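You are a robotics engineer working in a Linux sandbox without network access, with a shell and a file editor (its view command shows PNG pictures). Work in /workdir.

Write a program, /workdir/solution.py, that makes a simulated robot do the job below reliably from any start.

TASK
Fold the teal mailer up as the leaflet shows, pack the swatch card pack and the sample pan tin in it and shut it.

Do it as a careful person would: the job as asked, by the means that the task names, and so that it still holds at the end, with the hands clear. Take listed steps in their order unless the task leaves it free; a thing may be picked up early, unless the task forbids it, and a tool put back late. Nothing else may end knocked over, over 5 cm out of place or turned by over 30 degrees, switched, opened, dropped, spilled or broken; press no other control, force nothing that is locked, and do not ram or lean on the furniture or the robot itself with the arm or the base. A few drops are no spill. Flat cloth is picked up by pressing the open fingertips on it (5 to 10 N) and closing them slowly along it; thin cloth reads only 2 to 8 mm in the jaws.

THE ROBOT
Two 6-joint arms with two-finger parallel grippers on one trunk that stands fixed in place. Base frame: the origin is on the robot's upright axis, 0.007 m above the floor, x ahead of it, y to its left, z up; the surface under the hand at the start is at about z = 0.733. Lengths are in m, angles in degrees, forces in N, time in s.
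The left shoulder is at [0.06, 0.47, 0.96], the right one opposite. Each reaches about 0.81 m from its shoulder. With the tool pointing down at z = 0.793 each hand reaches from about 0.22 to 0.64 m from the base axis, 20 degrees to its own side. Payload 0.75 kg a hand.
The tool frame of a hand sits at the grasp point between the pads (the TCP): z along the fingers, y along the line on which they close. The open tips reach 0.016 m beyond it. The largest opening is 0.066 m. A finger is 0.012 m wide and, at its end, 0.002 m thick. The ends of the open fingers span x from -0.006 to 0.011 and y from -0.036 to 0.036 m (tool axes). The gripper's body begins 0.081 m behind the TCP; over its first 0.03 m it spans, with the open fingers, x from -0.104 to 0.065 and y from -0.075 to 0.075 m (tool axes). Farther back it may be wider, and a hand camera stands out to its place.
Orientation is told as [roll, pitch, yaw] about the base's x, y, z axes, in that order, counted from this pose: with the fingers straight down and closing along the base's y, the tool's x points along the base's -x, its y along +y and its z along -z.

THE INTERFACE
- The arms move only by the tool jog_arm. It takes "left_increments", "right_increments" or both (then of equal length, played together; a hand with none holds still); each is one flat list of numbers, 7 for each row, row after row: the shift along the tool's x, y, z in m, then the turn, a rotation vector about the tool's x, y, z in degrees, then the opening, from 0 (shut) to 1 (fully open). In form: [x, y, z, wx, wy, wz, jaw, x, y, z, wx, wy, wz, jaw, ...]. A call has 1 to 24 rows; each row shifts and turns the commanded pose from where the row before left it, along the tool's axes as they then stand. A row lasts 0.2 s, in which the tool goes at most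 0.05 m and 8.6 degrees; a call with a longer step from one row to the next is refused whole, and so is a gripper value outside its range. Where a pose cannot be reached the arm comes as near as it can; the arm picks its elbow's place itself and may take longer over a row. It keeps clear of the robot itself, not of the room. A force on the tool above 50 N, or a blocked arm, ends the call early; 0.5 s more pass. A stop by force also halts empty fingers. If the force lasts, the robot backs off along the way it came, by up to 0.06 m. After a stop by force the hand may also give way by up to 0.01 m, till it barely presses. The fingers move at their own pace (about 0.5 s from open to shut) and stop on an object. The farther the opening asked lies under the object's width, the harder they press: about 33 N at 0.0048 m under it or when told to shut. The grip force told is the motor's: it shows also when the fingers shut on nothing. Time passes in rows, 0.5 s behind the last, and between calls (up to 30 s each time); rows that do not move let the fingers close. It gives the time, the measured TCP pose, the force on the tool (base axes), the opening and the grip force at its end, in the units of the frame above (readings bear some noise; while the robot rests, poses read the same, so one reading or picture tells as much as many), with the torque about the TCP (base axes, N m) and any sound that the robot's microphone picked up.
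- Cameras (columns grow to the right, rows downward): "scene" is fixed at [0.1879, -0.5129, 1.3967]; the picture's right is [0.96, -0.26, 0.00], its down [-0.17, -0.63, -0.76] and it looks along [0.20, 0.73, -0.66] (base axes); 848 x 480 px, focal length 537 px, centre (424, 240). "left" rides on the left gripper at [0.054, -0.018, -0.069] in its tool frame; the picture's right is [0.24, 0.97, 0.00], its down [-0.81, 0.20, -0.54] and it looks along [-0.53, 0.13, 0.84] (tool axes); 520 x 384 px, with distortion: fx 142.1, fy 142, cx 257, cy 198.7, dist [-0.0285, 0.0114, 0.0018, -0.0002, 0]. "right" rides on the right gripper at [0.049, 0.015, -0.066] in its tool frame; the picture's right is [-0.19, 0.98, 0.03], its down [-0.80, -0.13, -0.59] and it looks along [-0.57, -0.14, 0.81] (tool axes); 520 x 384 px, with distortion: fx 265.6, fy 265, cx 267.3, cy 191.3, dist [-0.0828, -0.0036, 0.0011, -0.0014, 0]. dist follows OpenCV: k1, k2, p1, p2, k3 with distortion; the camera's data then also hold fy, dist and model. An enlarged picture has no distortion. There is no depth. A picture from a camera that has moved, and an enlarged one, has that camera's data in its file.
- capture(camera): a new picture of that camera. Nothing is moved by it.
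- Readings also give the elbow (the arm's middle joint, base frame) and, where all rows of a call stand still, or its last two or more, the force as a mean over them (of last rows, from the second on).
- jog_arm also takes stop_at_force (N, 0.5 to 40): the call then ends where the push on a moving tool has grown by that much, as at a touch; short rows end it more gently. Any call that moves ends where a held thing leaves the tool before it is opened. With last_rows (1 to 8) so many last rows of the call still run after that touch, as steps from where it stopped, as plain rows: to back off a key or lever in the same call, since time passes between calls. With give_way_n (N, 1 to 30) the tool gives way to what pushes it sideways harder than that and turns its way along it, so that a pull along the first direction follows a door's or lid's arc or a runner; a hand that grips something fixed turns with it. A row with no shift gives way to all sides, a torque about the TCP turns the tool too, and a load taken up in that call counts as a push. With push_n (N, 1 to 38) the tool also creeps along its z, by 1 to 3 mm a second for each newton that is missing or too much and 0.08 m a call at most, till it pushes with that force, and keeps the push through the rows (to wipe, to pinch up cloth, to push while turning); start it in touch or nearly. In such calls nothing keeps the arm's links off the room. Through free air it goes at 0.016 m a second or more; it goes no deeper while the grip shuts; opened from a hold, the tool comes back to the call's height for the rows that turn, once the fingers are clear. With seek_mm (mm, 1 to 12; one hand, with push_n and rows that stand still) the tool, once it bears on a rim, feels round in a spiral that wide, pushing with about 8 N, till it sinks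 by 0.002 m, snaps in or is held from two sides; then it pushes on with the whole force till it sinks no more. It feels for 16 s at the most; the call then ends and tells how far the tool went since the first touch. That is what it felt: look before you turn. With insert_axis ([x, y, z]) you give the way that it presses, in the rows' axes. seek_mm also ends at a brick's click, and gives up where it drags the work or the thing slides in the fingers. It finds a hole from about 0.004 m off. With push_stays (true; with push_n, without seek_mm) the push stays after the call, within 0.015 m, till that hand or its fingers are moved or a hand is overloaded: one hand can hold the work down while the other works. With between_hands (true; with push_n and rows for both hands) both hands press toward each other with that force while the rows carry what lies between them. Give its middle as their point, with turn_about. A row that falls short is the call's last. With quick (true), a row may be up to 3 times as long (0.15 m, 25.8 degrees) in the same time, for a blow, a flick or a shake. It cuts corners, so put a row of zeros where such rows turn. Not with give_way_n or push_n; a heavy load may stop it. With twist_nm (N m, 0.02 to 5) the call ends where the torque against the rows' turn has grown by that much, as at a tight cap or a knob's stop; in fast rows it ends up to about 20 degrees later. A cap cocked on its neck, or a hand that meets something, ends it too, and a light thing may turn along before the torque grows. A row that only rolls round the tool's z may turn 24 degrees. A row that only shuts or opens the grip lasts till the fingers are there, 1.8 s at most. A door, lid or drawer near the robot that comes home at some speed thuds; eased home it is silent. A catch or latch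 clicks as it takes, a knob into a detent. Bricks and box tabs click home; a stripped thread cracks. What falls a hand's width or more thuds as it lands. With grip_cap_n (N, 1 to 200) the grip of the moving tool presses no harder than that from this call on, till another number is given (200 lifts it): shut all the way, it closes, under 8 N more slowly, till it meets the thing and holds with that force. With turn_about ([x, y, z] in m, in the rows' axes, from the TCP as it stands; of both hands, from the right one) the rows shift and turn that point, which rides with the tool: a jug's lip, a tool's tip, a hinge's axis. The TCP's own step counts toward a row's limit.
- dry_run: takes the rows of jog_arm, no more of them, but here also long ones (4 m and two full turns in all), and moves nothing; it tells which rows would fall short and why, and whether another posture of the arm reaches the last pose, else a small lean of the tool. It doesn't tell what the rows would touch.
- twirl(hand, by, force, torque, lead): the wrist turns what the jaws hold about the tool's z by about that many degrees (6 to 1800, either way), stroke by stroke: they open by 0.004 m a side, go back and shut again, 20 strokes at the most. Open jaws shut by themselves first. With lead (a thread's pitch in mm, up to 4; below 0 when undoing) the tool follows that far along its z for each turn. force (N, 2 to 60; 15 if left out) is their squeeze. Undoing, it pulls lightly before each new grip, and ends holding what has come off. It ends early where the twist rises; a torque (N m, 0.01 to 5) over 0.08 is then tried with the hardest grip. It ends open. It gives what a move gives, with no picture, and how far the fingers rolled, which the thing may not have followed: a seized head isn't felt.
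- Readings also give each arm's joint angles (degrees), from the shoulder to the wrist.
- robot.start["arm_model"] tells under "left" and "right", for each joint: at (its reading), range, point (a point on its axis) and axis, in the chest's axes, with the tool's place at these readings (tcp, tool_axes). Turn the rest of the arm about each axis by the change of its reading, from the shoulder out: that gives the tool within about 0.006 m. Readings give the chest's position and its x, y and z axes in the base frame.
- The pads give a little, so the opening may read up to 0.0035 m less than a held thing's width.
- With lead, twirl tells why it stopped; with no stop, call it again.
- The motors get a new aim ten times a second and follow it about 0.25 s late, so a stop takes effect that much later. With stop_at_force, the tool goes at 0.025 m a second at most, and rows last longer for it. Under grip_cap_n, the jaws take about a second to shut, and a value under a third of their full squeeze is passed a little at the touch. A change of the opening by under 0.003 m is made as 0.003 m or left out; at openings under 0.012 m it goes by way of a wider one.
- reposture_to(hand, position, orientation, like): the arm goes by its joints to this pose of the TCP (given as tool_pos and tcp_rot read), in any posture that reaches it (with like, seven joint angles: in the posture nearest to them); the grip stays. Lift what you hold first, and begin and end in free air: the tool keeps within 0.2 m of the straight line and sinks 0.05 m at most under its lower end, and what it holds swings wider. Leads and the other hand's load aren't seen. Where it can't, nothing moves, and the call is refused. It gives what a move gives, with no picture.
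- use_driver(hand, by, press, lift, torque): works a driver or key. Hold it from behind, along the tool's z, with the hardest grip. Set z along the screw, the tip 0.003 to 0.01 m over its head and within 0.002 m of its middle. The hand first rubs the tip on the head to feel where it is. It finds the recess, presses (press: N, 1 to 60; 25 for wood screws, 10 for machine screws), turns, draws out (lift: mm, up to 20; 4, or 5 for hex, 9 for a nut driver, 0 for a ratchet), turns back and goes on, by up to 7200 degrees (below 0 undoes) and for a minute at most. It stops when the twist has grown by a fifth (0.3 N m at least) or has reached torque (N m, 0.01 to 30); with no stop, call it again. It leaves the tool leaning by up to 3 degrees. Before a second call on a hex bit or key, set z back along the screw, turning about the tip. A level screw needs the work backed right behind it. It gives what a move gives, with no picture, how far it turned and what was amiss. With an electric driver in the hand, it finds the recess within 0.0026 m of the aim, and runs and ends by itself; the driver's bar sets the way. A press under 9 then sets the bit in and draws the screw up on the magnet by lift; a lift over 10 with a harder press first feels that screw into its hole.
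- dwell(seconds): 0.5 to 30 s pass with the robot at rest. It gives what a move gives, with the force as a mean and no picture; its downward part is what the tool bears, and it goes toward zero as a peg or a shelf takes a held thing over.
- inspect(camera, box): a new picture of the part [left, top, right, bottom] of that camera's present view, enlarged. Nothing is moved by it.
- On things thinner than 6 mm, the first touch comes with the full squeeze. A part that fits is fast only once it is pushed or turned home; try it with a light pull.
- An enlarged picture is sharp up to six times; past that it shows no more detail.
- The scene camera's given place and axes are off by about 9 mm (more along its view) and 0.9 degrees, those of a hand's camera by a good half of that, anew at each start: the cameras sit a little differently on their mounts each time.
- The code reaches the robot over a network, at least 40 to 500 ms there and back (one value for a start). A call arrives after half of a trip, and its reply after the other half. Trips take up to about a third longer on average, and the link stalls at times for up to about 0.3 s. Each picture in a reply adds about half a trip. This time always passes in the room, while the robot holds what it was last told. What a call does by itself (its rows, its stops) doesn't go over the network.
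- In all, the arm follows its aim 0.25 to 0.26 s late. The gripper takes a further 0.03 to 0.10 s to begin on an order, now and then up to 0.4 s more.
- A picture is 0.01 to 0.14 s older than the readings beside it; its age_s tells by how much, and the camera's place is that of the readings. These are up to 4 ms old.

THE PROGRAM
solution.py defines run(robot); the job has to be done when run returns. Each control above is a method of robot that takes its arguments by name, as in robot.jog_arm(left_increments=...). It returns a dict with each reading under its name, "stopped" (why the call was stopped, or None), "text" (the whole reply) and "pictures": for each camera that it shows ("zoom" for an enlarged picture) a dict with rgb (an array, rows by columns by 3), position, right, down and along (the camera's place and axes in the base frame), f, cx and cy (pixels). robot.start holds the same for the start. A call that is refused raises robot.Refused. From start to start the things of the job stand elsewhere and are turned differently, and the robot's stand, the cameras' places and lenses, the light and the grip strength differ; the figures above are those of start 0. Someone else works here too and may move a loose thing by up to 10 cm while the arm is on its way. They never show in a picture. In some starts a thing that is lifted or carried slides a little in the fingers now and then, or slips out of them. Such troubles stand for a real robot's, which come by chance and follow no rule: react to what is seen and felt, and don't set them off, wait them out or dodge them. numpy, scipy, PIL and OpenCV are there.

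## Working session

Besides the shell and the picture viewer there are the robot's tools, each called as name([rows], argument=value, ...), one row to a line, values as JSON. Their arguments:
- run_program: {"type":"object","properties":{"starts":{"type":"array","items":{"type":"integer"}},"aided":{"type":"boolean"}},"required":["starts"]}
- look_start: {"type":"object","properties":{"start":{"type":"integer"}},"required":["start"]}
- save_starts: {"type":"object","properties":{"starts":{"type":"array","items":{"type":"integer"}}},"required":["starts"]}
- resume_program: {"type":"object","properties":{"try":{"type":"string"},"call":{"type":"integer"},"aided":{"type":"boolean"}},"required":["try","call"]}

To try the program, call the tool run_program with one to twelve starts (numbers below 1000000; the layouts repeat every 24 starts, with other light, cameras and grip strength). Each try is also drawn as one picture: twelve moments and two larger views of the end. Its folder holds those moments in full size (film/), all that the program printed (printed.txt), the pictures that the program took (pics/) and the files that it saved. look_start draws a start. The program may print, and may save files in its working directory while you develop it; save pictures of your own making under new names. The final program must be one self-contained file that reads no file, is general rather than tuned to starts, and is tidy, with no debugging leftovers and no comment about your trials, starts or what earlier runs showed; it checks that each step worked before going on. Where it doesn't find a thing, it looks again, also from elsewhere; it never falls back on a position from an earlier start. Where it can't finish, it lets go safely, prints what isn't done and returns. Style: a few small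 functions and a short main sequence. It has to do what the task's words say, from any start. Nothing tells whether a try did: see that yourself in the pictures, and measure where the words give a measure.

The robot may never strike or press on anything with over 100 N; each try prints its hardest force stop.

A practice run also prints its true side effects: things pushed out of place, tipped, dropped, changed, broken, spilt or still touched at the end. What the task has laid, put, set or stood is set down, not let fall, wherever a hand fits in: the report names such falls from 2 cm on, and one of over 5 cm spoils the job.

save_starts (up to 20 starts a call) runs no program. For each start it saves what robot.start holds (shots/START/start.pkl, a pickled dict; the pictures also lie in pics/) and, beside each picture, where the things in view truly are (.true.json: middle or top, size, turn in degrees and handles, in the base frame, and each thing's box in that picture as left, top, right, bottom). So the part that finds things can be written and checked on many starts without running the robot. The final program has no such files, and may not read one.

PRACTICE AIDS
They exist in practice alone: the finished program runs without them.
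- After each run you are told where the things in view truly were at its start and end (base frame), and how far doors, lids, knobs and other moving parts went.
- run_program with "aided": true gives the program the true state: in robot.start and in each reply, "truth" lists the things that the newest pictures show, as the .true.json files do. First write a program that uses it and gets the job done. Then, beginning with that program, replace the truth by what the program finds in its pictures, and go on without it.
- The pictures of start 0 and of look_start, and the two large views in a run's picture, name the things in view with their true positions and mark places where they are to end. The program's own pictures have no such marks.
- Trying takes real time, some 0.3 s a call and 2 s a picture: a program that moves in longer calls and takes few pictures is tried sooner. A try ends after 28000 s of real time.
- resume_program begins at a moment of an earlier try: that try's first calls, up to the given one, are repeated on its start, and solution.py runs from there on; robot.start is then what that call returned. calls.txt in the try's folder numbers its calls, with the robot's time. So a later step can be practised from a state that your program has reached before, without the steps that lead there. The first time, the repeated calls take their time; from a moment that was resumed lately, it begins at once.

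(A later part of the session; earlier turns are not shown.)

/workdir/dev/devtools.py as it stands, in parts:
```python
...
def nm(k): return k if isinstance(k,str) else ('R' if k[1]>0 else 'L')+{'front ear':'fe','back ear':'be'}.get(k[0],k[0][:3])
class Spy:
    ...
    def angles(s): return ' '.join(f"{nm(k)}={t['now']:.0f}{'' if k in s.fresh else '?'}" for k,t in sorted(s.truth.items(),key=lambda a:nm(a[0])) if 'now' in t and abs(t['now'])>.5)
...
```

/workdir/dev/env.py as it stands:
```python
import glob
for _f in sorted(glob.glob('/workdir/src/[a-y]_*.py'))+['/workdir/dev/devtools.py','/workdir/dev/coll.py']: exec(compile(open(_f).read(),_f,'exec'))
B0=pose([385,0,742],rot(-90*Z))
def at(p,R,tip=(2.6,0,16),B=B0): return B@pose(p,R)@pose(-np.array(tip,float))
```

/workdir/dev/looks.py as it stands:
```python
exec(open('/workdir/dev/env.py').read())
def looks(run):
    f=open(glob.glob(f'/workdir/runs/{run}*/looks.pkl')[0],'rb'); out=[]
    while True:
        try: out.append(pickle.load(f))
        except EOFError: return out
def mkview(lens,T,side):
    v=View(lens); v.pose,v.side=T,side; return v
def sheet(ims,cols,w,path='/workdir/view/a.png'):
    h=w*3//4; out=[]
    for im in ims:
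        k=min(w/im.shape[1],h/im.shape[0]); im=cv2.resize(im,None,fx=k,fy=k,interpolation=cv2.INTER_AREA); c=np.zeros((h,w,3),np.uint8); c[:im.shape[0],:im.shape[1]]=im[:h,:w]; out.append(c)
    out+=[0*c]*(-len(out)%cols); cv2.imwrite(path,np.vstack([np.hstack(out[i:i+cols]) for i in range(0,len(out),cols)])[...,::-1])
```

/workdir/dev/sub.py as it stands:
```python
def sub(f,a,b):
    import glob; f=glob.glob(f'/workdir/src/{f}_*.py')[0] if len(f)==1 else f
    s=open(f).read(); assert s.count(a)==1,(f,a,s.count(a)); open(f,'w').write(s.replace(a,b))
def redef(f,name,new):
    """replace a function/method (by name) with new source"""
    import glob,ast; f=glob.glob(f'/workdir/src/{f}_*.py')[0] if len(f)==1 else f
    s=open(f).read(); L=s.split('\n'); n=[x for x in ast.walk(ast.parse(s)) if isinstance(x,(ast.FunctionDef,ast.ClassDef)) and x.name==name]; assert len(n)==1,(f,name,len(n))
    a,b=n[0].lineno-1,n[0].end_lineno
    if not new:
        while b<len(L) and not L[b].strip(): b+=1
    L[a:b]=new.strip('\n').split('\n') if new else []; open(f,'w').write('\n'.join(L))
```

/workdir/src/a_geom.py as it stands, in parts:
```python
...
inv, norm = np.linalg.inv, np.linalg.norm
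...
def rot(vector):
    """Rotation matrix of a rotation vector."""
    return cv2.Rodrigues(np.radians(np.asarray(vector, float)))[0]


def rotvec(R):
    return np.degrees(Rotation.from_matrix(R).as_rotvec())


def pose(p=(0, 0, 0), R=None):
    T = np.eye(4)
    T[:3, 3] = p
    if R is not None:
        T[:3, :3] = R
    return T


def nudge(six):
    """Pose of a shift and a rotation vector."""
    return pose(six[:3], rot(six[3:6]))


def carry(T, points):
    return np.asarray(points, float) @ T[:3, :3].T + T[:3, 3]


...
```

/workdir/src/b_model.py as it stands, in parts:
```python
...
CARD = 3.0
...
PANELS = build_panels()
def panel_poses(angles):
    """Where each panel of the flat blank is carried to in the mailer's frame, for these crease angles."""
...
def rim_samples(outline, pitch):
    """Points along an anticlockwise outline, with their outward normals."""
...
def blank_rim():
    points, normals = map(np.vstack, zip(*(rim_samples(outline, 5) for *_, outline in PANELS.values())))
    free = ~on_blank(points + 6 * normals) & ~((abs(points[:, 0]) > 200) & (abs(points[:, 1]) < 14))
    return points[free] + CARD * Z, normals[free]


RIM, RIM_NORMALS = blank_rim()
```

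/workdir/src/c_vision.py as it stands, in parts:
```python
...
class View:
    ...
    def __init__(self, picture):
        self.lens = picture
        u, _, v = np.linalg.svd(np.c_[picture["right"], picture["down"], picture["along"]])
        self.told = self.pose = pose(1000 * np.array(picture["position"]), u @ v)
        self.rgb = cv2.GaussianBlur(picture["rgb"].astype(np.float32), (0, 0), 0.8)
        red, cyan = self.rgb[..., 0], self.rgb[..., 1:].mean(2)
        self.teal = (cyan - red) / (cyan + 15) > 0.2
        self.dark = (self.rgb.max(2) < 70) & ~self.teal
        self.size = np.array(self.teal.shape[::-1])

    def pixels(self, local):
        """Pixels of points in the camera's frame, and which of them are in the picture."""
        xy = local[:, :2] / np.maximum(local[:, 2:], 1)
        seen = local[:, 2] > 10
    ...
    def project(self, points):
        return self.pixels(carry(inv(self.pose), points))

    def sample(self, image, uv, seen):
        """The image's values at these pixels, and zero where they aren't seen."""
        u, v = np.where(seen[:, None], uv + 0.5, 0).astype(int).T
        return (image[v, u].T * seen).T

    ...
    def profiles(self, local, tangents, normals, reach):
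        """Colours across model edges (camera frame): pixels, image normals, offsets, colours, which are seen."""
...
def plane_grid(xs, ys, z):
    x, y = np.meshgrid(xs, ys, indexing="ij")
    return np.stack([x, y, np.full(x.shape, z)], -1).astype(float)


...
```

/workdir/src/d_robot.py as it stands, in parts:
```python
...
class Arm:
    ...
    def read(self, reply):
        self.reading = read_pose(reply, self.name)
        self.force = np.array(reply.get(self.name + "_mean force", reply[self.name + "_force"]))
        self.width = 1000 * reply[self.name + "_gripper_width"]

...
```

View /workdir/view/a.png

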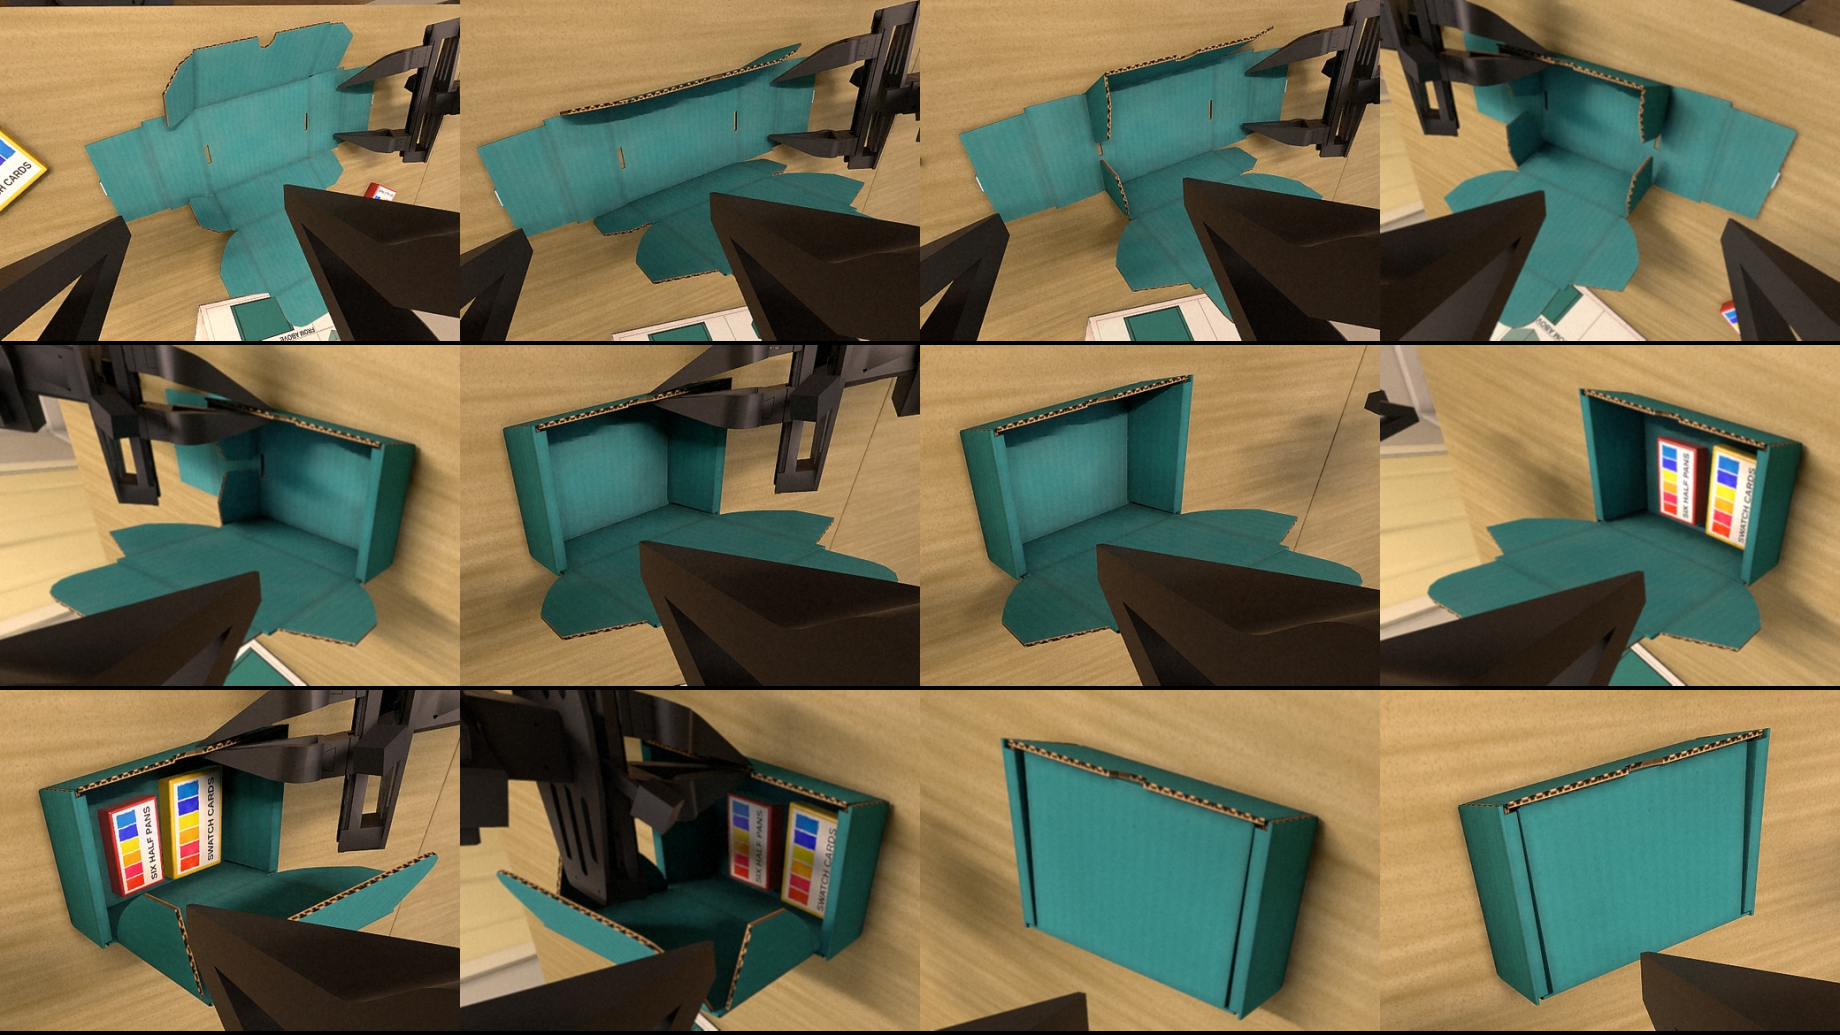

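```bash
cd /workdir && cp -r src /tmp/src_054 && python3 - <<'E'
exec(open('dev/sub.py').read())
s=open('src/b_model.py').read()
s=s.replace('''RIM, RIM_NORMALS = blank_rim()
''','''RIM, RIM_NORMALS = blank_rim()


def draw_blank():
    """The flat blank in cells of a quarter mm: 0 beside it, else the number of the panel."""
    cells = np.zeros((2200, 2200), np.uint8)
    for k, (*_, outline) in enumerate(PANELS.values()):
        cv2.fillPoly(cells, [np.int32(4 * outline[:, ::-1] + 1100.5)], k + 1)
    return cells


BLANK = draw_blank()


def panel_at(points):
    i, j = np.clip(4 * points.T[:2] + 1100.5, 0, 2199).astype(int)
    return BLANK[i, j].T


EDGES = [rim_samples(outline, 5) for *_, outline in PANELS.values()]
EDGE_PANELS = np.concatenate([np.full(len(points), k) for k, (points, _) in enumerate(EDGES)])
EDGE_POINTS, EDGE_NORMALS = map(np.vstack, zip(*EDGES))


def fold(poses, panels, points):
    """Carries points of the flat blank along with their panels."""
    return np.einsum("nij,nj->ni", poses[panels, :3, :3], points) + poses[panels, :3, 3]


def cast(poses, eye, points):
    """Where rays from the eye first meet the mailer (1 is at their point), and whether it is teal there."""
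    depth, teal = np.full(len(points), np.inf), np.zeros(len(points), bool)
    for k, back in enumerate(inv(poses)):
        start, way = carry(back, eye), (points - eye) @ back[:3, :3].T
        faces = np.array([CARD, CARD / 2, 0] if start[2] > CARD / 2 else [0, CARD / 2, CARD])
        t = (faces[:, None] - start[2]) / (way[:, 2] + 1e-9)
        met = panel_at(start + t[..., None] * way)
        t = np.where((met == k + 1) & (t > 0), t, np.inf).min(0)
        teal, depth = np.where(t < depth, met[0] > 0, teal), np.minimum(t, depth)
    return depth, teal


def visible_edges(poses, eye):
    """Where a teal face is seen to end: the panels, the points on the flat blank, and the ways along and out."""
    points = EDGE_POINTS + np.outer((inv(poses) @ [*eye, 1])[EDGE_PANELS, 2] > CARD / 2, CARD * Z)
    at = fold(poses, EDGE_PANELS, points)
    along = fold(poses, EDGE_PANELS, points + np.cross(Z, EDGE_NORMALS)) - at
    out = np.cross(at - eye, along) * np.where(points[:, 2:] > 0, 1, -1)
    out /= norm(out, axis=1, keepdims=True)
    depth, teal = (v.reshape(3, -1) for v in cast(poses, eye, np.vstack([at + d * out for d in (-0.5, -2.5, 1.5)])))
    seen = (depth[0] > 0.985) & teal[0] & teal[1] & ~teal[2]
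    return EDGE_PANELS[seen], points[seen], along[seen], out[seen]
''')
open('src/b_model.py','w').write(s)
sub('c','''        self.dark = (self.rgb.max(2) < 70) & ~self.teal
''','''        self.dark = (self.rgb.max(2) < 70) & ~self.teal
        bright = self.rgb.max(2)
        robot = np.uint8((bright < 0.52 * np.percentile(bright[::4, ::4], 90)) & ~self.teal)
        self.robot = cv2.dilate(cv2.erode(robot, np.ones((7, 7))), np.ones((13, 13)))
        self.kind = np.where(self.robot, 2, self.teal).astype(np.uint8)
''')
open('src/c_vision.py','a').write('''def stack(frame, angles):
    return frame @ np.array(list(panel_poses(angles).values()))


def match_edges(view, poses, reach):
    """Seeks the edges of the mailer (poses: its panels' in the camera's frame) within reach pixels.

    Gives (panels, points, pixels, image normals) of those found, how far off each was, and how many were missed."""
    panels, points, along, out = visible_edges(poses, np.zeros(3))
    uv, across, offsets, colours, seen = view.profiles(fold(poses, panels, points), along, out, reach + 4)
    grid = np.clip(uv[:, None] + across[:, None] * offsets[:, None], -10, 2000).astype(np.float32)
    kind = cv2.remap(view.kind, grid[..., 0], grid[..., 1], cv2.INTER_NEAREST, borderValue=2)
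    ends = (kind[:, 6:-10] == 1) & (kind[:, 7:-9] == 0)
    rows, k = np.arange(len(uv)), 8 + np.where(ends, abs(offsets[8:-8]), np.inf).argmin(1)
    seen &= (kind[:, len(offsets) // 2 - 4:][:, :9] < 2).all(1)
    found = seen & ends.any(1)
    window = colours[rows[:, None], k[:, None] + np.arange(-6, 5)]
    step = window[:, :1] - window[:, -1:]
    share = np.clip(((window - window[:, -1:]) * step).sum(2) / ((step ** 2).sum(2) + 1), 0, 1)
    shift = offsets[k] - 3.25 + 0.5 * share.sum(1)
    return (panels[found], points[found], (uv + across * shift[:, None])[found], across[found]), shift[found], (seen & ~found).sum()


def fit_mailer(view, frame, angles, loose):
    """Fits the mailer's place and creases to a picture; loose names the creases that may be far from their angles.

    Gives the frame, the angles and the share of its edges that were found."""
    names = list(PANELS)[1:]
    spread = np.r_[8, 8, 1, 0.7, 0.7, 4, [25 if name in loose else 5 for name in names]]
    start = inv(view.pose) @ frame
    pixel = norm(start[:3, 3]) / view.lens["f"]

    def poses(v):
        return stack(start @ nudge(v), {name: angles[name] + d for name, d in zip(names, v[6:])})

    def score(v):
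        _, shifts, missed = match_edges(view, poses(v), 4)
        return (1 - (shifts / 4) ** 2).sum() - 0.7 * missed - ((v / spread) ** 2).sum()

    def refine(v, reaches):
        for reach in reaches:
            (panels, points, uv, across), _, _ = match_edges(view, poses(v), reach)

            def misfit(w):
                off = ((view.pixels(fold(poses(w), panels, points))[0] - uv) * across).sum(1) / (reach / 3)
                return np.r_[np.sign(off) * np.sqrt(np.log1p(off ** 2)), w / spread]
            v = least_squares(misfit, v + 1e-3, x_scale=spread, max_nfev=200, method="lm", ftol=1e-3).x
        return v

    v = refine(np.zeros(len(spread)), (round(10 / pixel), 6))
    for name in loose:
        k = 6 + names.index(name)
        v = max([v] + [np.r_[v[:k], d, v[k + 1:]] for d in np.arange(-48, 49, 3)], key=score)
    v = refine(v, (6, 3, 2))
    _, shifts, missed = match_edges(view, poses(v), 2)
    return (frame @ nudge(v * np.r_[1, 1, 0, 0, 0, np.ones(17)]), {name: angles[name] + d for name, d in zip(names, v[6:])},
            len(shifts) / (len(shifts) + missed + 10))


''')
E
cat > dev/vis.py <<'E'
exec(open('/workdir/dev/looks.py').read())
import sys
def draw(v,frame,angles):
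    im=np.ascontiguousarray(v.lens['rgb']).copy(); im[v.kind==2]//=2; P=stack(inv(v.pose)@frame,angles); pn,pt,_,_=visible_edges(P,np.zeros(3))
    k=2; im=cv2.resize(im,None,fx=k,fy=k)
    for u in v.pixels(fold(P,pn,pt))[0]: cv2.circle(im,tuple(np.clip(k*u+.5*k,-9,3000).astype(int)),2,(255,0,0),-1)
    for u in match_edges(v,P,2)[0][2]: cv2.circle(im,tuple((k*u+.5*k).astype(int)),2,(255,255,255),-1)
    return im
def test(a,which=0,show=True):
    v=mkview(*a['views'][which]); t=time.time(); F,A,q=fit_mailer(v,*a['prior'],a['loose'])[:3]; D=inv(a['true'][0])@F; T=a['true'][1]
    if show: print(a['n'],'RL'[v.side<0],f"q{q:.2f} d({D[0,3]:.1f} {D[1,3]:.1f} {rotvec(D[:3,:3])[2]:.1f})",' '.join(f"{nm(k)}{'*'*(k in a['loose'])}{A[k]-T[k]:+.0f}" for k in A if abs(A[k]-T[k])>2.5),f"{time.time()-t:.0f}s"*(time.time()-t>3))
    return draw(v,F,A)
E
python3 - <<'E'
exec(open('dev/vis.py').read())
A=looks('053')[:7]+looks('054'); ims=[test(a) for a in A]
sheet([ims[i] for i in (2,6,9,14,21,23)],3,620)
E
```

```text
57 R q0.90 d(0.7 1.0 -0.7)  
86 R q0.90 d(0.9 -0.2 -0.5)  
116 R q0.89 d(0.2 0.3 -0.4)  
136 R q0.85 d(1.2 0.5 -0.2) Lbe+3 
157 R q0.88 d(0.8 -0.0 -0.7)  
168 R q0.89 d(0.9 0.3 -0.7)  
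179 R q0.93 d(0.9 0.2 -0.7) tuck-3 
195 L q0.86 d(-1.3 -0.1 -0.2)  
206 L q0.87 d(-1.0 -0.6 -0.2)  
217 L q0.87 d(-0.5 -0.2 -0.1) front*-8 Rfe+6 
228 L q0.92 d(-0.5 0.2 0.0) Rtop+3 
272 L q0.84 d(2.2 0.9 0.0) Rfe+4 Lbe-3 Ltop*-11 Linn*-23 
280 L q0.85 d(2.3 1.1 -0.1) Ltop*-9 Linn*-30 
296 R q0.90 d(0.5 -0.4 0.2) front*+73 
343 R q0.83 d(-1.1 -0.5 -0.5) Rfe-7 Rbe-7 Rtop*+12 Rinn*-3 
351 R q0.84 d(-1.2 -0.1 -0.3) Rtop*-14 Rinn*-13 
359 R q0.83 d(-0.9 -0.2 -0.3)  
387 R q0.84 d(-0.7 -0.2 -0.2)  
411 L q0.82 d(1.7 0.7 -0.4) Rtop-3 
423 R q0.84 d(-0.8 -0.2 -0.1)  
441 R q0.85 d(-1.8 -0.2 0.2)  
451 R q0.86 d(-1.0 0.3 -0.2)  
466 L q0.74 d(0.8 -0.0 -0.3) lid+3 Rwin-5 
477 L q0.84 d(1.2 1.1 -0.2) Rwin-3 
486 R q0.88 d(-1.0 -0.1 -0.1)  
514 L q0.91 d(0.8 1.0 0.2) lid*+15 tuck*+90 
517 R q0.87 d(0.3 -0.2 0.1) lid+4 
```

View /workdir/view/a.png

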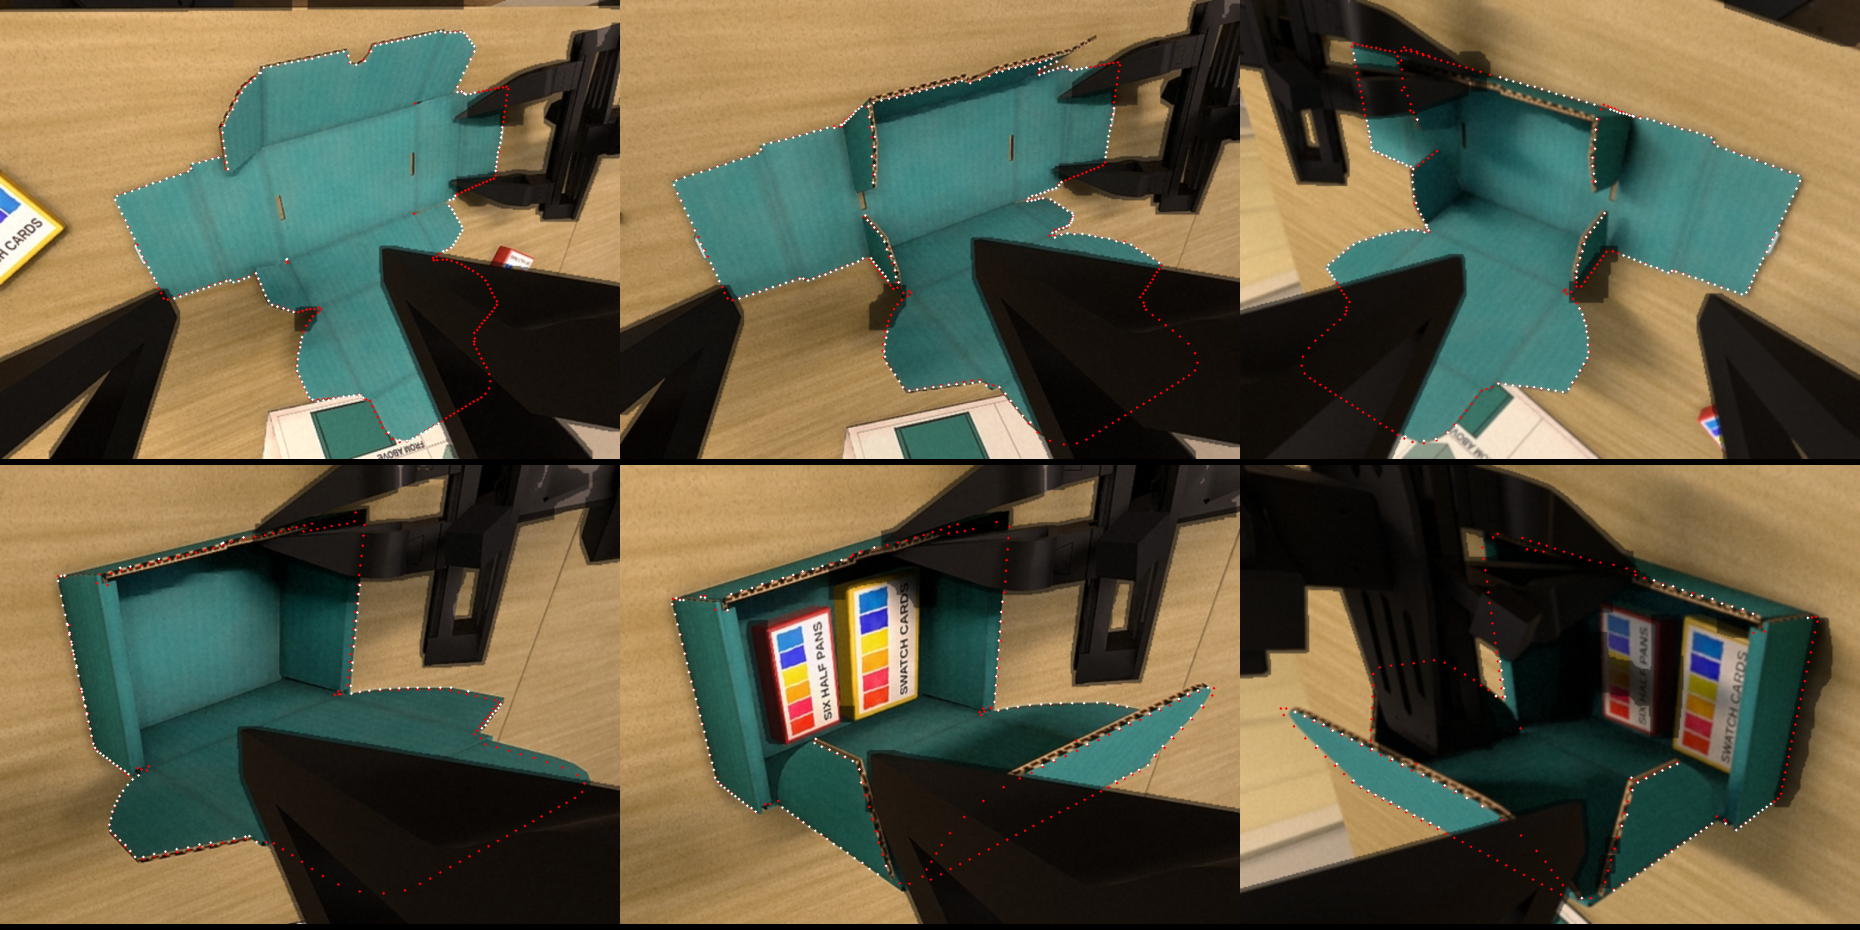

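```bash
cd /workdir && python3 - <<'E'
exec(open('dev/sub.py').read())
sub('c','''        self.dark = (self.rgb.max(2) < 70) & ~self.teal
        bright = self.rgb.max(2)
        robot = np.uint8((bright < 0.52 * np.percentile(bright[::4, ::4], 90)) & ~self.teal)
        self.robot = cv2.dilate(cv2.erode(robot, np.ones((7, 7))), np.ones((13, 13)))
        self.kind = np.where(self.robot, 2, self.teal).astype(np.uint8)
''','''        self.dark = (self.rgb.max(2) < 70) & ~self.teal
        bright = self.rgb.max(2)
        drab = np.uint8((2 * bright - self.rgb.min(2) < 0.6 * np.percentile(bright[::4, ::4], 90)) & ~self.teal)
        self.robot = cv2.dilate(cv2.erode(drab, np.ones((7, 7))), np.ones((11, 11))) > 0
        self.card = np.where(self.robot, 0, np.where(self.teal, 1, -1)).astype(np.float32)  # yes, no or hidden
''')
redef('c','match_edges','''
def match_edges(view, poses, reach):
    """Seeks the edges of the mailer (poses: its panels' in the camera's frame) within reach pixels.

    Gives (panels, points, pixels, image normals) of those found, how far off each was, and how many were missed."""
    panels, points, along, out = visible_edges(poses, np.zeros(3))
    uv, across, offsets, colours, seen = view.profiles(fold(poses, panels, points), along, out, reach + 4)
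    grid = np.clip(uv[:, None] + across[:, None] * offsets[:, None], -10, 2000).astype(np.float32)
    card = cv2.remap(view.card, grid[..., 0], grid[..., 1], cv2.INTER_NEAREST)
    ends = card[:, 6:-10] - card[:, 7:-9] == 2
    rows, k = np.arange(len(uv)), 8 + np.where(ends, abs(offsets[8:-8]), np.inf).argmin(1)
    seen &= card[:, abs(offsets) <= 2].all(1)
    found = seen & ends.any(1)
    window = colours[rows[:, None], k[:, None] + np.arange(-6, 5)]
    step = window[:, :1] - window[:, -1:]
    share = np.clip(((window - window[:, -1:]) * step).sum(2) / ((step ** 2).sum(2) + 1), 0, 1)
    shift = offsets[k] - 3.25 + 0.5 * share.sum(1)
    return (panels[found], points[found], (uv + across * shift[:, None])[found], across[found]), shift[found], (seen & ~found).sum()


def coverage(view, poses):
    """How many more pixels of the mailer's silhouette are teal than are not."""
    mask = np.zeros(view.card.shape, np.uint8)
    for T, (*_, outline) in zip(poses, PANELS.values()):
        corners = view.pixels(carry(T, np.c_[outline, np.full(len(outline), CARD / 2)]))[0]
        cv2.fillPoly(mask, [np.int32(np.clip(corners + 0.5, -3000, 3000))], 1)
    return (mask * view.card).sum()


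def search_near(view, frame, angles, far, turn):
    """The mailer's rough frame, up to far mm and turn degrees from where it was."""
    points = fold(stack(np.eye(4), angles), EDGE_PANELS, EDGE_POINTS - 3 * EDGE_NORMALS)[::3]
    shifts = plane_grid(*[np.arange(-far, far + 1, 6)] * 2, 0).reshape(-1, 3)
    best = (-np.inf, frame)
    for yaw in np.arange(-turn, turn + 1, 4):
        turned = frame @ pose(R=rot(yaw * Z))
        votes = view.sample(view.card, *view.project((shifts[:, None] + carry(turned, points)).reshape(-1, 3)))
        votes = np.minimum(votes, 3 * votes).reshape(len(shifts), -1).sum(1)
        if votes.max() > best[0]:
            best = votes.max(), pose(shifts[votes.argmax()]) @ turned
    return best[1]
''')
redef('c','fit_mailer','''
def fit_mailer(view, frame, angles, doubts):
    """Fits the mailer's place to a picture, and the creases named in doubts, which may be about that many degrees off.

    Gives the frame, the angles and the share of its edges that were found."""
    spread = np.r_[8, 8, 1, 0.6, 0.6, 4, list(doubts.values())]
    start = inv(view.pose) @ frame
    pixel = norm(start[:3, 3]) / view.lens["f"]

    def bent(v):
        return {**angles, **{name: angles[name] + d for name, d in zip(doubts, v[6:])}}

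    def poses(v):
        return stack(start @ nudge(v), bent(v))

    def score(v):
        _, shifts, missed = match_edges(view, poses(v), 4)
        return (1 - (shifts / 4) ** 2).sum() - missed / 2 + coverage(view, poses(v)) * pixel ** 2 / 30 - 2 * ((v / spread) ** 2).sum()

    def refine(v, reaches):
        for reach in reaches:
            (panels, points, uv, across), _, _ = match_edges(view, poses(v), reach)

            def misfit(w):
                off = ((view.pixels(fold(poses(w), panels, points))[0] - uv) * across).sum(1) / (reach / 3)
                return np.r_[0.6 * np.sign(off) * np.sqrt(np.log1p(off ** 2)), w / spread]
            v = least_squares(misfit, v + 1e-3, x_scale=spread, max_nfev=200, method="lm", ftol=1e-3).x
        return v

    v = refine(np.zeros(len(spread)), (round(10 / pixel), 6))
    for k in np.flatnonzero(spread > 10):
        v = max([v] + [np.r_[v[:k], d, v[k + 1:]] for d in np.arange(-90, 31, 3) if angles[list(doubts)[k - 6]] + d > -25], key=score)
    v = refine(v, (6, 3, 2))
    _, shifts, missed = match_edges(view, poses(v), 2)
    return frame @ nudge(v[:6] * [1, 1, 0, 0, 0, 1]), bent(v), len(shifts) / (len(shifts) + missed + 10)
''')
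sub('dev/vis.py',"fit_mailer(v,*a['prior'],a['loose'])[:3]","fit_mailer(v,*prior(a,v))[:3]")
open('dev/vis.py','a').write('''
rng=np.random.default_rng(0); KICK=0
def prior(a,v):
    F,A=a['prior']; A=dict(A); T=a['true'][1]
    if isinstance(a['loose'],dict): d=a['loose']
    else:
        lock=[(n,s) for s in(1,-1) if T['top',s]>75 for n in('outer','top','inner','front ear','back ear')]
        d={k:20 if k in a['loose'] else 1.5 if lock and k in('front','back') else 4 for k in list(PANELS)[1:] if k not in lock and (abs(A[k])>3 or k in a['loose'] or k=='lid')}
    if KICK:
        F=F@nudge(rng.uniform(-1,1,6)*[KICK,KICK,0,0,0,min(KICK/2,25)])
        for k in d: A[k]+=rng.uniform(-1,1)*d[k]*(1 if T['lid']<45 else .1)
        if KICK>10: F=search_near(v,F,A,120,32)
    return F,A,d
''')
E
python3 - <<'E'
exec(open('dev/vis.py').read())
A=looks('053')[:7]+looks('054')
import io,contextlib
cols=[]
for KICK in(6,70):
    o=io.StringIO()
    with contextlib.redirect_stdout(o): [test(a) for a in A+[looks('053')[i] for i in(11,14)]]
    cols.append(o.getvalue().split('\n'))
for a,b in zip(*cols): print(a.strip(),'|',b[6:].strip())
E
```

```text
Traceback (most recent call last):
  File "<stdin>", line 7, in <module>
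  File "<string>", line 12, in test
  File "<string>", line 4, in draw
AttributeError: 'View' object has no attribute 'kind'
```

```bash
cd /workdir && sed -i 's/im\[v.kind==2\]/im[v.robot]/' dev/vis.py && cat > dev/vis1.py <<'E'
exec(open('/workdir/dev/vis.py').read())
A=looks('053')[:7]+looks('054')
import io,contextlib
cols=[]
for KICK in(6,70):
    o=io.StringIO()
    with contextlib.redirect_stdout(o): [test(a) for a in A+[looks('053')[i] for i in(11,14)]]
    cols.append(o.getvalue().split('\n'))
for a,b in zip(*cols): print(a.strip(),'|',b[5:].strip())
E
python3 dev/vis1.py
```

```text
57 R q0.89 d(0.7 1.1 -0.7) | q0.88 d(0.7 1.1 -0.7)
86 R q0.91 d(0.5 -0.3 -0.4) | q0.91 d(0.5 -0.3 -0.4)
116 R q0.89 d(-0.1 0.2 -0.3) | q0.89 d(-0.2 0.1 -0.3)
136 R q0.57 d(1.1 4.8 -1.0) front*+29 back+3 lid-5 Rbe+5 Lfe*+7 | q0.10 d(-55.6 152.8 -50.8) front*-57 lid-4 Rfe*+19 Rbe-6
157 R q0.85 d(0.7 -0.1 -0.6) Rfe-3 | q0.13 d(-41.4 22.6 -6.4) front-5 Rfe-4 Lfe+3 Lbe*+4
168 R q0.91 d(0.8 0.2 -0.6) | q0.20 d(-20.1 26.1 -11.7) front+3 Rfe+4 Rbe*-16 Lfe-3
179 R q0.93 d(0.7 0.1 -0.7) | q0.11 d(-53.8 116.9 -54.9) front*-80 lid+5 Rfe*-8 Rbe+3 Lfe-3
195 L q0.88 d(-1.2 -0.3 -0.1) Rfe+3 | q0.06 d(57.6 115.8 45.4) front*-34 back+3
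206 L q0.87 d(-0.7 -0.6 -0.2) | q0.38 d(3.0 8.5 3.0) back*+4
217 L q0.87 d(-0.3 -0.4 -0.0) Rfe-3 | q0.80 d(-0.2 0.2 0.2) front*+20 Lfe*+4
228 L q0.91 d(-0.3 0.1 0.1) Rfe+3 | q0.06 d(72.6 98.7 34.0) back*+16 Rfe-3 Rbe+3 Lfe+3 Lbe-4
272 L q0.86 d(1.8 0.7 -0.0) Lbe-3 Ltop*+4 Linn*-5 | q0.15 d(15.4 23.0 10.2) back*+8 Rfe-3 Lbe-3 Ltop*+4 Linn*-5
280 L q0.86 d(1.5 0.5 -0.1) Linn*+3 | q0.07 d(35.2 35.9 20.2) lid-3 Linn*+3
296 R q0.90 d(0.3 0.1 0.0) | q0.12 d(-100.1 130.7 -18.7) front*-21
343 R q0.83 d(-0.9 -0.3 -0.5) Rfe-6 Rbe-6 Rtop*+5 Rinn*-6 | q0.11 d(-6.4 52.6 -53.7) back*+22 Rfe-6 Rbe-6 Rtop*+5 Rinn*-6
351 R q0.83 d(-1.0 -0.1 -0.3) Rinn*+3 | q0.83 d(-1.0 -0.1 -0.3) Rinn*+3
359 R q0.81 d(-0.8 -0.1 -0.3) | q0.84 d(-0.8 0.1 -0.3)
387 R q0.83 d(-0.6 0.1 -0.3) | q0.81 d(-0.7 0.1 -0.3)
411 L q0.83 d(1.3 0.7 -0.3) | q0.15 d(119.9 135.6 12.6)
423 R q0.83 d(-0.8 0.0 -0.1) | q0.84 d(-0.7 0.0 -0.1)
441 R q0.84 d(-1.7 0.6 0.2) | q0.45 d(-1.5 15.8 -0.1) lid*+5 tuck*-8
451 R q0.85 d(-0.8 0.1 -0.1) | q0.18 d(-98.1 121.7 -18.3) lid-3 Rwin*-20
466 L q0.83 d(1.3 0.3 -0.2) Rwin-5 | q0.12 d(72.1 112.1 16.0)
477 L q0.83 d(1.3 1.1 -0.2) | q0.07 d(34.0 53.4 35.8) tuck+4 Lwin*+17
486 R q0.87 d(-1.0 0.2 -0.1) | q0.17 d(-101.8 108.6 -5.4) Rwin+3
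514 L q0.76 d(1.5 1.2 0.3) lid*+3 tuck*-8 | q0.73 d(1.3 0.9 0.2) lid*+3 tuck*-12
517 R q0.82 d(0.4 0.4 -0.1) lid+3 | q0.28 d(-0.6 9.9 0.2)
274 L q0.48 d(2.3 6.7 -2.3) front+5 Rfe+4 Lfe+4 Ltop*+16 Linn*+35 | q0.49 d(1.4 1.6 1.1) front+3 Lfe-3 Ltop*-12 Linn*+13
349 R q0.88 d(0.3 -0.4 -0.6) Rfe+3 Rbe-3 Rtop*-14 Rinn*+3 Ltop+4 Linn-3 | q0.12 d(27.7 13.4 -11.2) front-4 back*+13 Rfe+3 Rbe+3 Rout*+36 Rtop*+21 Rinn*+41 Lbe+4 Ltop+3
 | 
```

```bash
cd /workdir && python3 - <<'E'
exec(open('dev/sub.py').read())
redef('b','cast','''
def cast(poses, rays):
    """How far along rays from the origin the mailer is first met, and whether it is teal there."""
    depth, teal = np.full(len(rays), np.inf), np.zeros(len(rays), bool)
    for k, back in enumerate(inv(poses)):
        eye, way = back[:3, 3], rays @ back[:3, :3].T
        enter, leave = np.sort((np.array([[0], [CARD]]) - eye[2]) / (way[:, 2] + 1e-9), 0)
        t = np.array([enter, np.clip(1.01, enter, leave), leave])
        met = panel_at(eye + t[..., None] * way)
        t = np.where((met == k + 1) & (t > 0), t, np.inf).min(0)
        teal, depth = np.where(t < depth, met[0] > 0, teal), np.minimum(t, depth)
    return depth, teal
''')
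redef('b','visible_edges','''
def visible_edges(poses):
    """Where teal is seen to end from the origin: the panels, the points on the flat blank, and the ways along and out."""
    at = fold(poses, EDGE_PANELS, EDGE_POINTS)
    along = fold(poses, EDGE_PANELS, EDGE_POINTS + np.cross(Z, EDGE_NORMALS)) - at
    out = np.cross(at, along)
    out /= norm(out, axis=1, keepdims=True)
    depth, teal = (v.reshape(4, -1) for v in cast(poses, np.vstack([at + d * out for d in (-2, -0.3, 0.3, 2)])))
    seen = (depth[1:3].min(0) > 0.985) & (teal[0] == teal[1]) & (teal[1] != teal[2]) & (teal[2] == teal[3])
    return EDGE_PANELS[seen], EDGE_POINTS[seen], along[seen], np.where(teal[:1].T, out, -out)[seen]
''')
sub('b','''EDGES = [rim_samples(outline, 5) for *_, outline in PANELS.values()]
EDGE_PANELS = np.concatenate([np.full(len(points), k) for k, (points, _) in enumerate(EDGES)])
EDGE_POINTS, EDGE_NORMALS = map(np.vstack, zip(*EDGES))
''','''EDGE_PANELS, EDGE_POINTS, EDGE_NORMALS = map(np.array, zip(*(
    (k, point + z * Z, normal) for z in (0, CARD) for k, (*_, outline) in enumerate(PANELS.values())
    for point, normal in zip(*rim_samples(outline, 5)))))
''')
sub('c','visible_edges(poses, np.zeros(3))','visible_edges(poses)')
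sub('dev/vis.py','visible_edges(P,np.zeros(3))','visible_edges(P)')
sub('c','EDGE_POINTS - 3 * EDGE_NORMALS)[::3]','EDGE_POINTS - 5 * EDGE_NORMALS)[::7]')
sub('c','np.minimum(votes, 3 * votes).reshape','votes.reshape')
E
python3 dev/vis1.py
```

```text
57 R q0.94 d(0.7 1.1 -0.7) | q0.94 d(0.7 1.1 -0.7)
86 R q0.90 d(0.5 -0.2 -0.4) | q0.90 d(0.5 -0.2 -0.4) lid-3
116 R q0.91 d(-0.1 0.3 -0.4) | q0.91 d(-0.2 0.3 -0.4)
136 R q0.78 d(1.4 4.1 -1.0) front*-3 back+3 lid-6 Rbe+4 Lfe*+18 | q0.37 d(1.6 11.9 -0.2) front*-11 lid-4 Rfe*-3 Rbe-3
157 R q0.88 d(0.7 0.0 -0.6) | q0.18 d(-26.8 12.2 -4.9) Rbe*-3 Lfe+4
168 R q0.92 d(0.9 0.2 -0.6) | q0.91 d(0.9 0.2 -0.7)
179 R q0.94 d(0.8 0.2 -0.7) | q0.17 d(-31.6 24.4 -11.2) front*-24 back-5 Rfe*-43 Rbe+3 Lfe-3
195 L q0.89 d(-1.2 0.4 0.1) Rfe+3 | q0.11 d(30.1 85.7 47.0) front*-20 Lfe-5
206 L q0.91 d(-0.8 0.1 0.1) | q0.37 d(0.6 8.4 2.7) back*+5 Lfe+5
217 L q0.90 d(-0.4 -0.0 0.1) Rfe-4 | q0.90 d(-0.4 0.1 0.1) Rfe+3
228 L q0.92 d(-0.5 0.6 0.2) Rfe+3 | q0.31 d(2.7 10.7 5.9) back*+8 lid-3 Rfe-3 Lfe+3
272 L q0.87 d(1.9 1.2 -0.1) Lbe-3 Ltop*+4 Linn*-5 | q0.25 d(7.7 10.5 5.2) back*+6 lid-3 Rfe-3 Lbe-3 Ltop*+4 Linn*-5
280 L q0.87 d(2.2 1.5 -0.2) Rfe-4 Linn*+3 | q0.04 d(30.0 28.6 14.9) Linn*+3
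296 R q0.93 d(-0.0 0.8 -0.1) | q0.93 d(0.0 0.9 -0.2)
343 R q0.86 d(-0.9 -0.4 -0.5) Rfe-6 Rbe-6 Rtop*+5 Rinn*-6 | q0.87 d(-0.8 -0.4 -0.6) Rfe-6 Rbe-6 Rtop*+5 Rinn*-6
351 R q0.87 d(-0.9 -0.2 -0.3) Rinn*+3 | q0.87 d(-1.0 -0.1 -0.3) Rinn*+3
359 R q0.89 d(-0.7 -0.1 -0.3) | q0.89 d(-0.8 -0.0 -0.3)
387 R q0.89 d(-0.7 0.5 -0.3) | q0.51 d(-1.2 9.3 -0.5)
411 L q0.88 d(1.4 1.0 -0.3) | q0.88 d(1.6 1.0 -0.3)
423 R q0.89 d(-0.8 0.4 -0.2) | q0.53 d(-0.9 8.2 1.2) back+4 lid-3
441 R q0.89 d(-1.7 0.6 0.2) | q0.89 d(-1.7 0.6 0.2)
451 R q0.91 d(-1.0 0.6 -0.1) Rwin*+13 | q0.90 d(-0.9 0.6 -0.1)
466 L q0.84 d(1.5 1.3 0.1) Rwin-4 | q0.17 d(5.5 62.5 -9.4)
477 L q0.87 d(1.3 1.1 -0.2) | q0.17 d(5.8 31.9 34.3) lid+3 Lwin*+13
486 R q0.88 d(-1.1 0.8 -0.1) | q0.57 d(-0.9 9.5 -0.1) back+3 tuck-5 Lwin-6
514 L q0.89 d(1.6 1.2 0.3) | q0.90 d(1.6 1.2 0.2) tuck*+10
517 R q0.89 d(-0.5 0.7 0.1) | q0.89 d(-0.5 0.8 0.1)
274 L q0.45 d(2.3 6.6 -2.3) front+4 Lfe+4 Ltop*+8 Linn*+32 | q0.42 d(1.1 8.0 -0.4) front+4 back*+8 lid-7 Lfe-3 Lout*+52 Ltop*+31 Linn*+50
349 R q0.87 d(0.2 -0.3 -0.6) Rtop*-16 Rinn*+4 Ltop+4 Linn-3 | q0.14 d(16.5 15.0 -11.9) front-4 back*+12 lid-3 Rbe+3 Rout*+27 Rtop*+17 Rinn*+41 Lbe+4 Ltop+3
 | 
```

```bash
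cd /workdir && python3 - <<'E'
exec(open('dev/sub.py').read())
redef('c','search_near','''
def climb(score, v, free, steps):
    """Raises a score by stepping the free entries of v."""
    best = score(v)
    for step in steps:
        before = None
        while best != before:
            before = best
            for change in np.vstack([step * np.eye(len(v))[free], -step * np.eye(len(v))[free]]):
                if (value := score(v + change)) > best:
                    best, v = value, v + change
    return v
''')
sub('c','''    def score(v):
        _, shifts, missed = match_edges(view, poses(v), 4)
        return (1 - (shifts / 4) ** 2).sum() - missed / 2 + coverage(view, poses(v)) * pixel ** 2 / 30 - 2 * ((v / spread) ** 2).sum()
''','''    def by_shape(v):
        return coverage(view, poses(v)) * pixel ** 2 / 30 - 2 * ((v / spread) ** 2).sum()

    def by_edges(v):
        _, shifts, missed = match_edges(view, poses(v), 4)
        return (1 - (shifts / 4) ** 2).sum() - missed / 2 + by_shape(v)
''')
sub('c','''    v = refine(np.zeros(len(spread)), (round(10 / pixel), 6))
    for k in np.flatnonzero(spread > 10):
        v = max([v] + [np.r_[v[:k], d, v[k + 1:]] for d in np.arange(-90, 31, 3) if angles[list(doubts)[k - 6]] + d > -25], key=score)
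    v = refine(v, (6, 3, 2))
''','''    free = np.flatnonzero(spread > 10)
    v = climb(by_shape, np.zeros(len(spread)), free, (16, 8, 4, 2, 1))
    for k in free[3:]:
        v = max([v] + [np.r_[v[:k], d, v[k + 1:]] for d in np.arange(-25 - angles[list(doubts)[k - 6]], 31, 3)], key=by_edges)
    v = refine(v, (6, 4, 3, 2))
''')
sub('c','np.r_[8, 8, 1, 0.6, 0.6, 4,','np.r_[40, 40, 1, 0.6, 0.6, 15,')
sub('dev/vis.py','''        if KICK>10: F=search_near(v,F,A,120,32)
''','')
E
python3 dev/vis1.py
```

```text
57 R q0.94 d(0.6 1.1 -0.7) | q0.94 d(0.7 1.1 -0.7)
86 R q0.90 d(0.5 -0.2 -0.4) | q0.90 d(0.5 -0.2 -0.4) lid-3
116 R q0.91 d(-0.1 0.3 -0.4) | q0.91 d(-0.2 0.3 -0.4)
136 R q0.83 d(1.1 0.0 0.1) Lfe*+11 | q0.90 d(1.0 0.3 -0.0)
157 R q0.88 d(0.6 0.0 -0.6) | q0.88 d(0.6 0.0 -0.6)
168 R q0.80 d(1.0 3.3 -1.5) back*+5 lid-6 Lfe-5 Lbe+3 | q0.91 d(0.9 0.2 -0.6)
179 R q0.94 d(0.8 0.2 -0.7) | q0.93 d(0.8 0.2 -0.7) Lfe-3
195 L q0.90 d(-1.2 0.4 0.1) Rfe+3 | q0.89 d(-1.2 0.4 0.1)
206 L q0.91 d(-0.8 0.1 0.1) | q0.91 d(-0.8 0.1 0.1)
217 L q0.90 d(-0.4 0.0 0.1) Rfe-4 | q0.90 d(-0.4 0.1 0.1) Rfe+3
228 L q0.92 d(-0.5 0.6 0.2) Rfe+3 | q0.92 d(-0.5 0.5 0.2) Rfe-3
272 L q0.56 d(1.8 10.3 -0.2) back*+9 lid-8 Lbe-3 Ltop*+4 Linn*-5 | q0.87 d(1.9 1.2 -0.1) Rfe-3 Lbe-3 Ltop*+4 Linn*-5
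280 L q0.73 d(2.2 1.5 -0.3) Rfe-4 Linn*+3 | q0.88 d(2.2 1.5 -0.2) Linn*+3
296 R q0.92 d(-0.1 0.8 -0.1) | q0.90 d(0.1 0.2 0.1) front*-7
343 R q0.74 d(-1.4 1.8 -0.3) Rfe-6 Rbe-6 Rtop*+5 Rinn*-6 | q0.63 d(-1.4 7.4 -0.3) back*+7 lid-7 Rfe-6 Rbe-6 Rtop*+5 Rinn*-6
351 R q0.88 d(-0.9 -0.1 -0.3) Rinn*+3 | q0.88 d(-1.0 -0.1 -0.3) Rinn*+3
359 R q0.88 d(-0.7 -0.1 -0.3) | q0.89 d(-0.7 -0.0 -0.3)
387 R q0.89 d(-0.7 0.5 -0.3) | q0.01 d(-49.9 -67.9 -8.7) lid+4
411 L q0.87 d(1.4 1.0 -0.3) | q0.88 d(1.6 1.0 -0.4)
423 R q0.89 d(-0.8 0.4 -0.2) | q0.23 d(28.4 44.9 -54.8)
441 R q0.89 d(-1.7 0.6 0.2) | q0.89 d(-1.7 0.6 0.2)
451 R q0.91 d(-1.1 0.6 -0.1) Rwin*+14 | q0.90 d(-0.9 0.6 -0.1)
466 L q0.83 d(1.5 1.3 0.0) Rwin-4 | q0.84 d(1.6 1.3 0.1)
477 L q0.86 d(1.3 1.1 -0.2) | q0.05 d(32.6 -62.2 10.0) tuck+4 Lwin*+17
486 R q0.87 d(-1.2 0.8 -0.0) Rwin+3 | q0.16 d(-9.8 32.2 29.2) Rwin+3
514 L q0.86 d(1.6 1.2 0.2) lid*-4 | q0.87 d(1.6 1.2 0.2)
517 R q0.89 d(-0.5 0.7 0.1) | q0.89 d(-0.5 0.7 0.1)
274 L q0.74 d(1.1 0.5 -0.4) front+4 Lfe+4 Ltop*-8 Linn*+9 | q0.75 d(0.8 -0.3 -0.3) Lfe-3 Lout*+35 Ltop*+40 Linn*+61
349 R q0.56 d(-0.3 8.3 -0.2) back*+8 lid-8 Rfe+3 Rbe-3 Rtop*+7 Rinn*+16 Lbe-4 Ltop+3 Linn-3 | q0.55 d(-0.1 8.3 -0.3) back*+8 lid-8 Rbe+6 Rtop*+20 Rinn*+37 Lbe+3
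 | 
```

save_starts(starts=[24,25,27,29,31,33,34,35,37,39,40,41,43,46,48,53,61,63,64,68])

```text
shots/24: start.pkl, pics/000_scene.true.json, pics/000_right.true.json, pics/000_left.true.json
shots/25: start.pkl, pics/000_scene.true.json, pics/000_right.true.json, pics/000_left.true.json
shots/27: start.pkl, pics/000_scene.true.json, pics/000_right.true.json, pics/000_left.true.json
shots/29: start.pkl, pics/000_scene.true.json, pics/000_right.true.json, pics/000_left.true.json
shots/31: start.pkl, pics/000_scene.true.json, pics/000_right.true.json, pics/000_left.true.json
shots/33: start.pkl, pics/000_scene.true.json, pics/000_right.true.json, pics/000_left.true.json
shots/34: start.pkl, pics/000_scene.true.json, pics/000_right.true.json, pics/000_left.true.json
shots/35: start.pkl, pics/000_scene.true.json, pics/000_right.true.json, pics/000_left.true.json
shots/37: start.pkl, pics/000_scene.true.json, pics/000_right.true.json, pics/000_left.true.json
shots/39: start.pkl, pics/000_scene.true.json, pics/000_right.true.json, pics/000_left.true.json
shots/40: start.pkl, pics/000_scene.true.json, pics/000_right.true.json, pics/000_left.true.json
shots/41: start.pkl, pics/000_scene.true.json, pics/000_right.true.json, pics/000_left.true.json
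shots/43: start.pkl, pics/000_scene.true.json, pics/000_right.true.json, pics/000_left.true.json
shots/46: start.pkl, pics/000_scene.true.json, pics/000_right.true.json, pics/000_left.true.json
shots/48: start.pkl, pics/000_scene.true.json, pics/000_right.true.json, pics/000_left.true.json
shots/53: start.pkl, pics/000_scene.true.json, pics/000_right.true.json, pics/000_left.true.json
shots/61: start.pkl, pics/000_scene.true.json, pics/000_right.true.json, pics/000_left.true.json
shots/63: start.pkl, pics/000_scene.true.json, pics/000_right.true.json, pics/000_left.true.json
shots/64: start.pkl, pics/000_scene.true.json, pics/000_right.true.json, pics/000_left.true.json
shots/68: start.pkl, pics/000_scene.true.json, pics/000_right.true.json, pics/000_left.true.json
```

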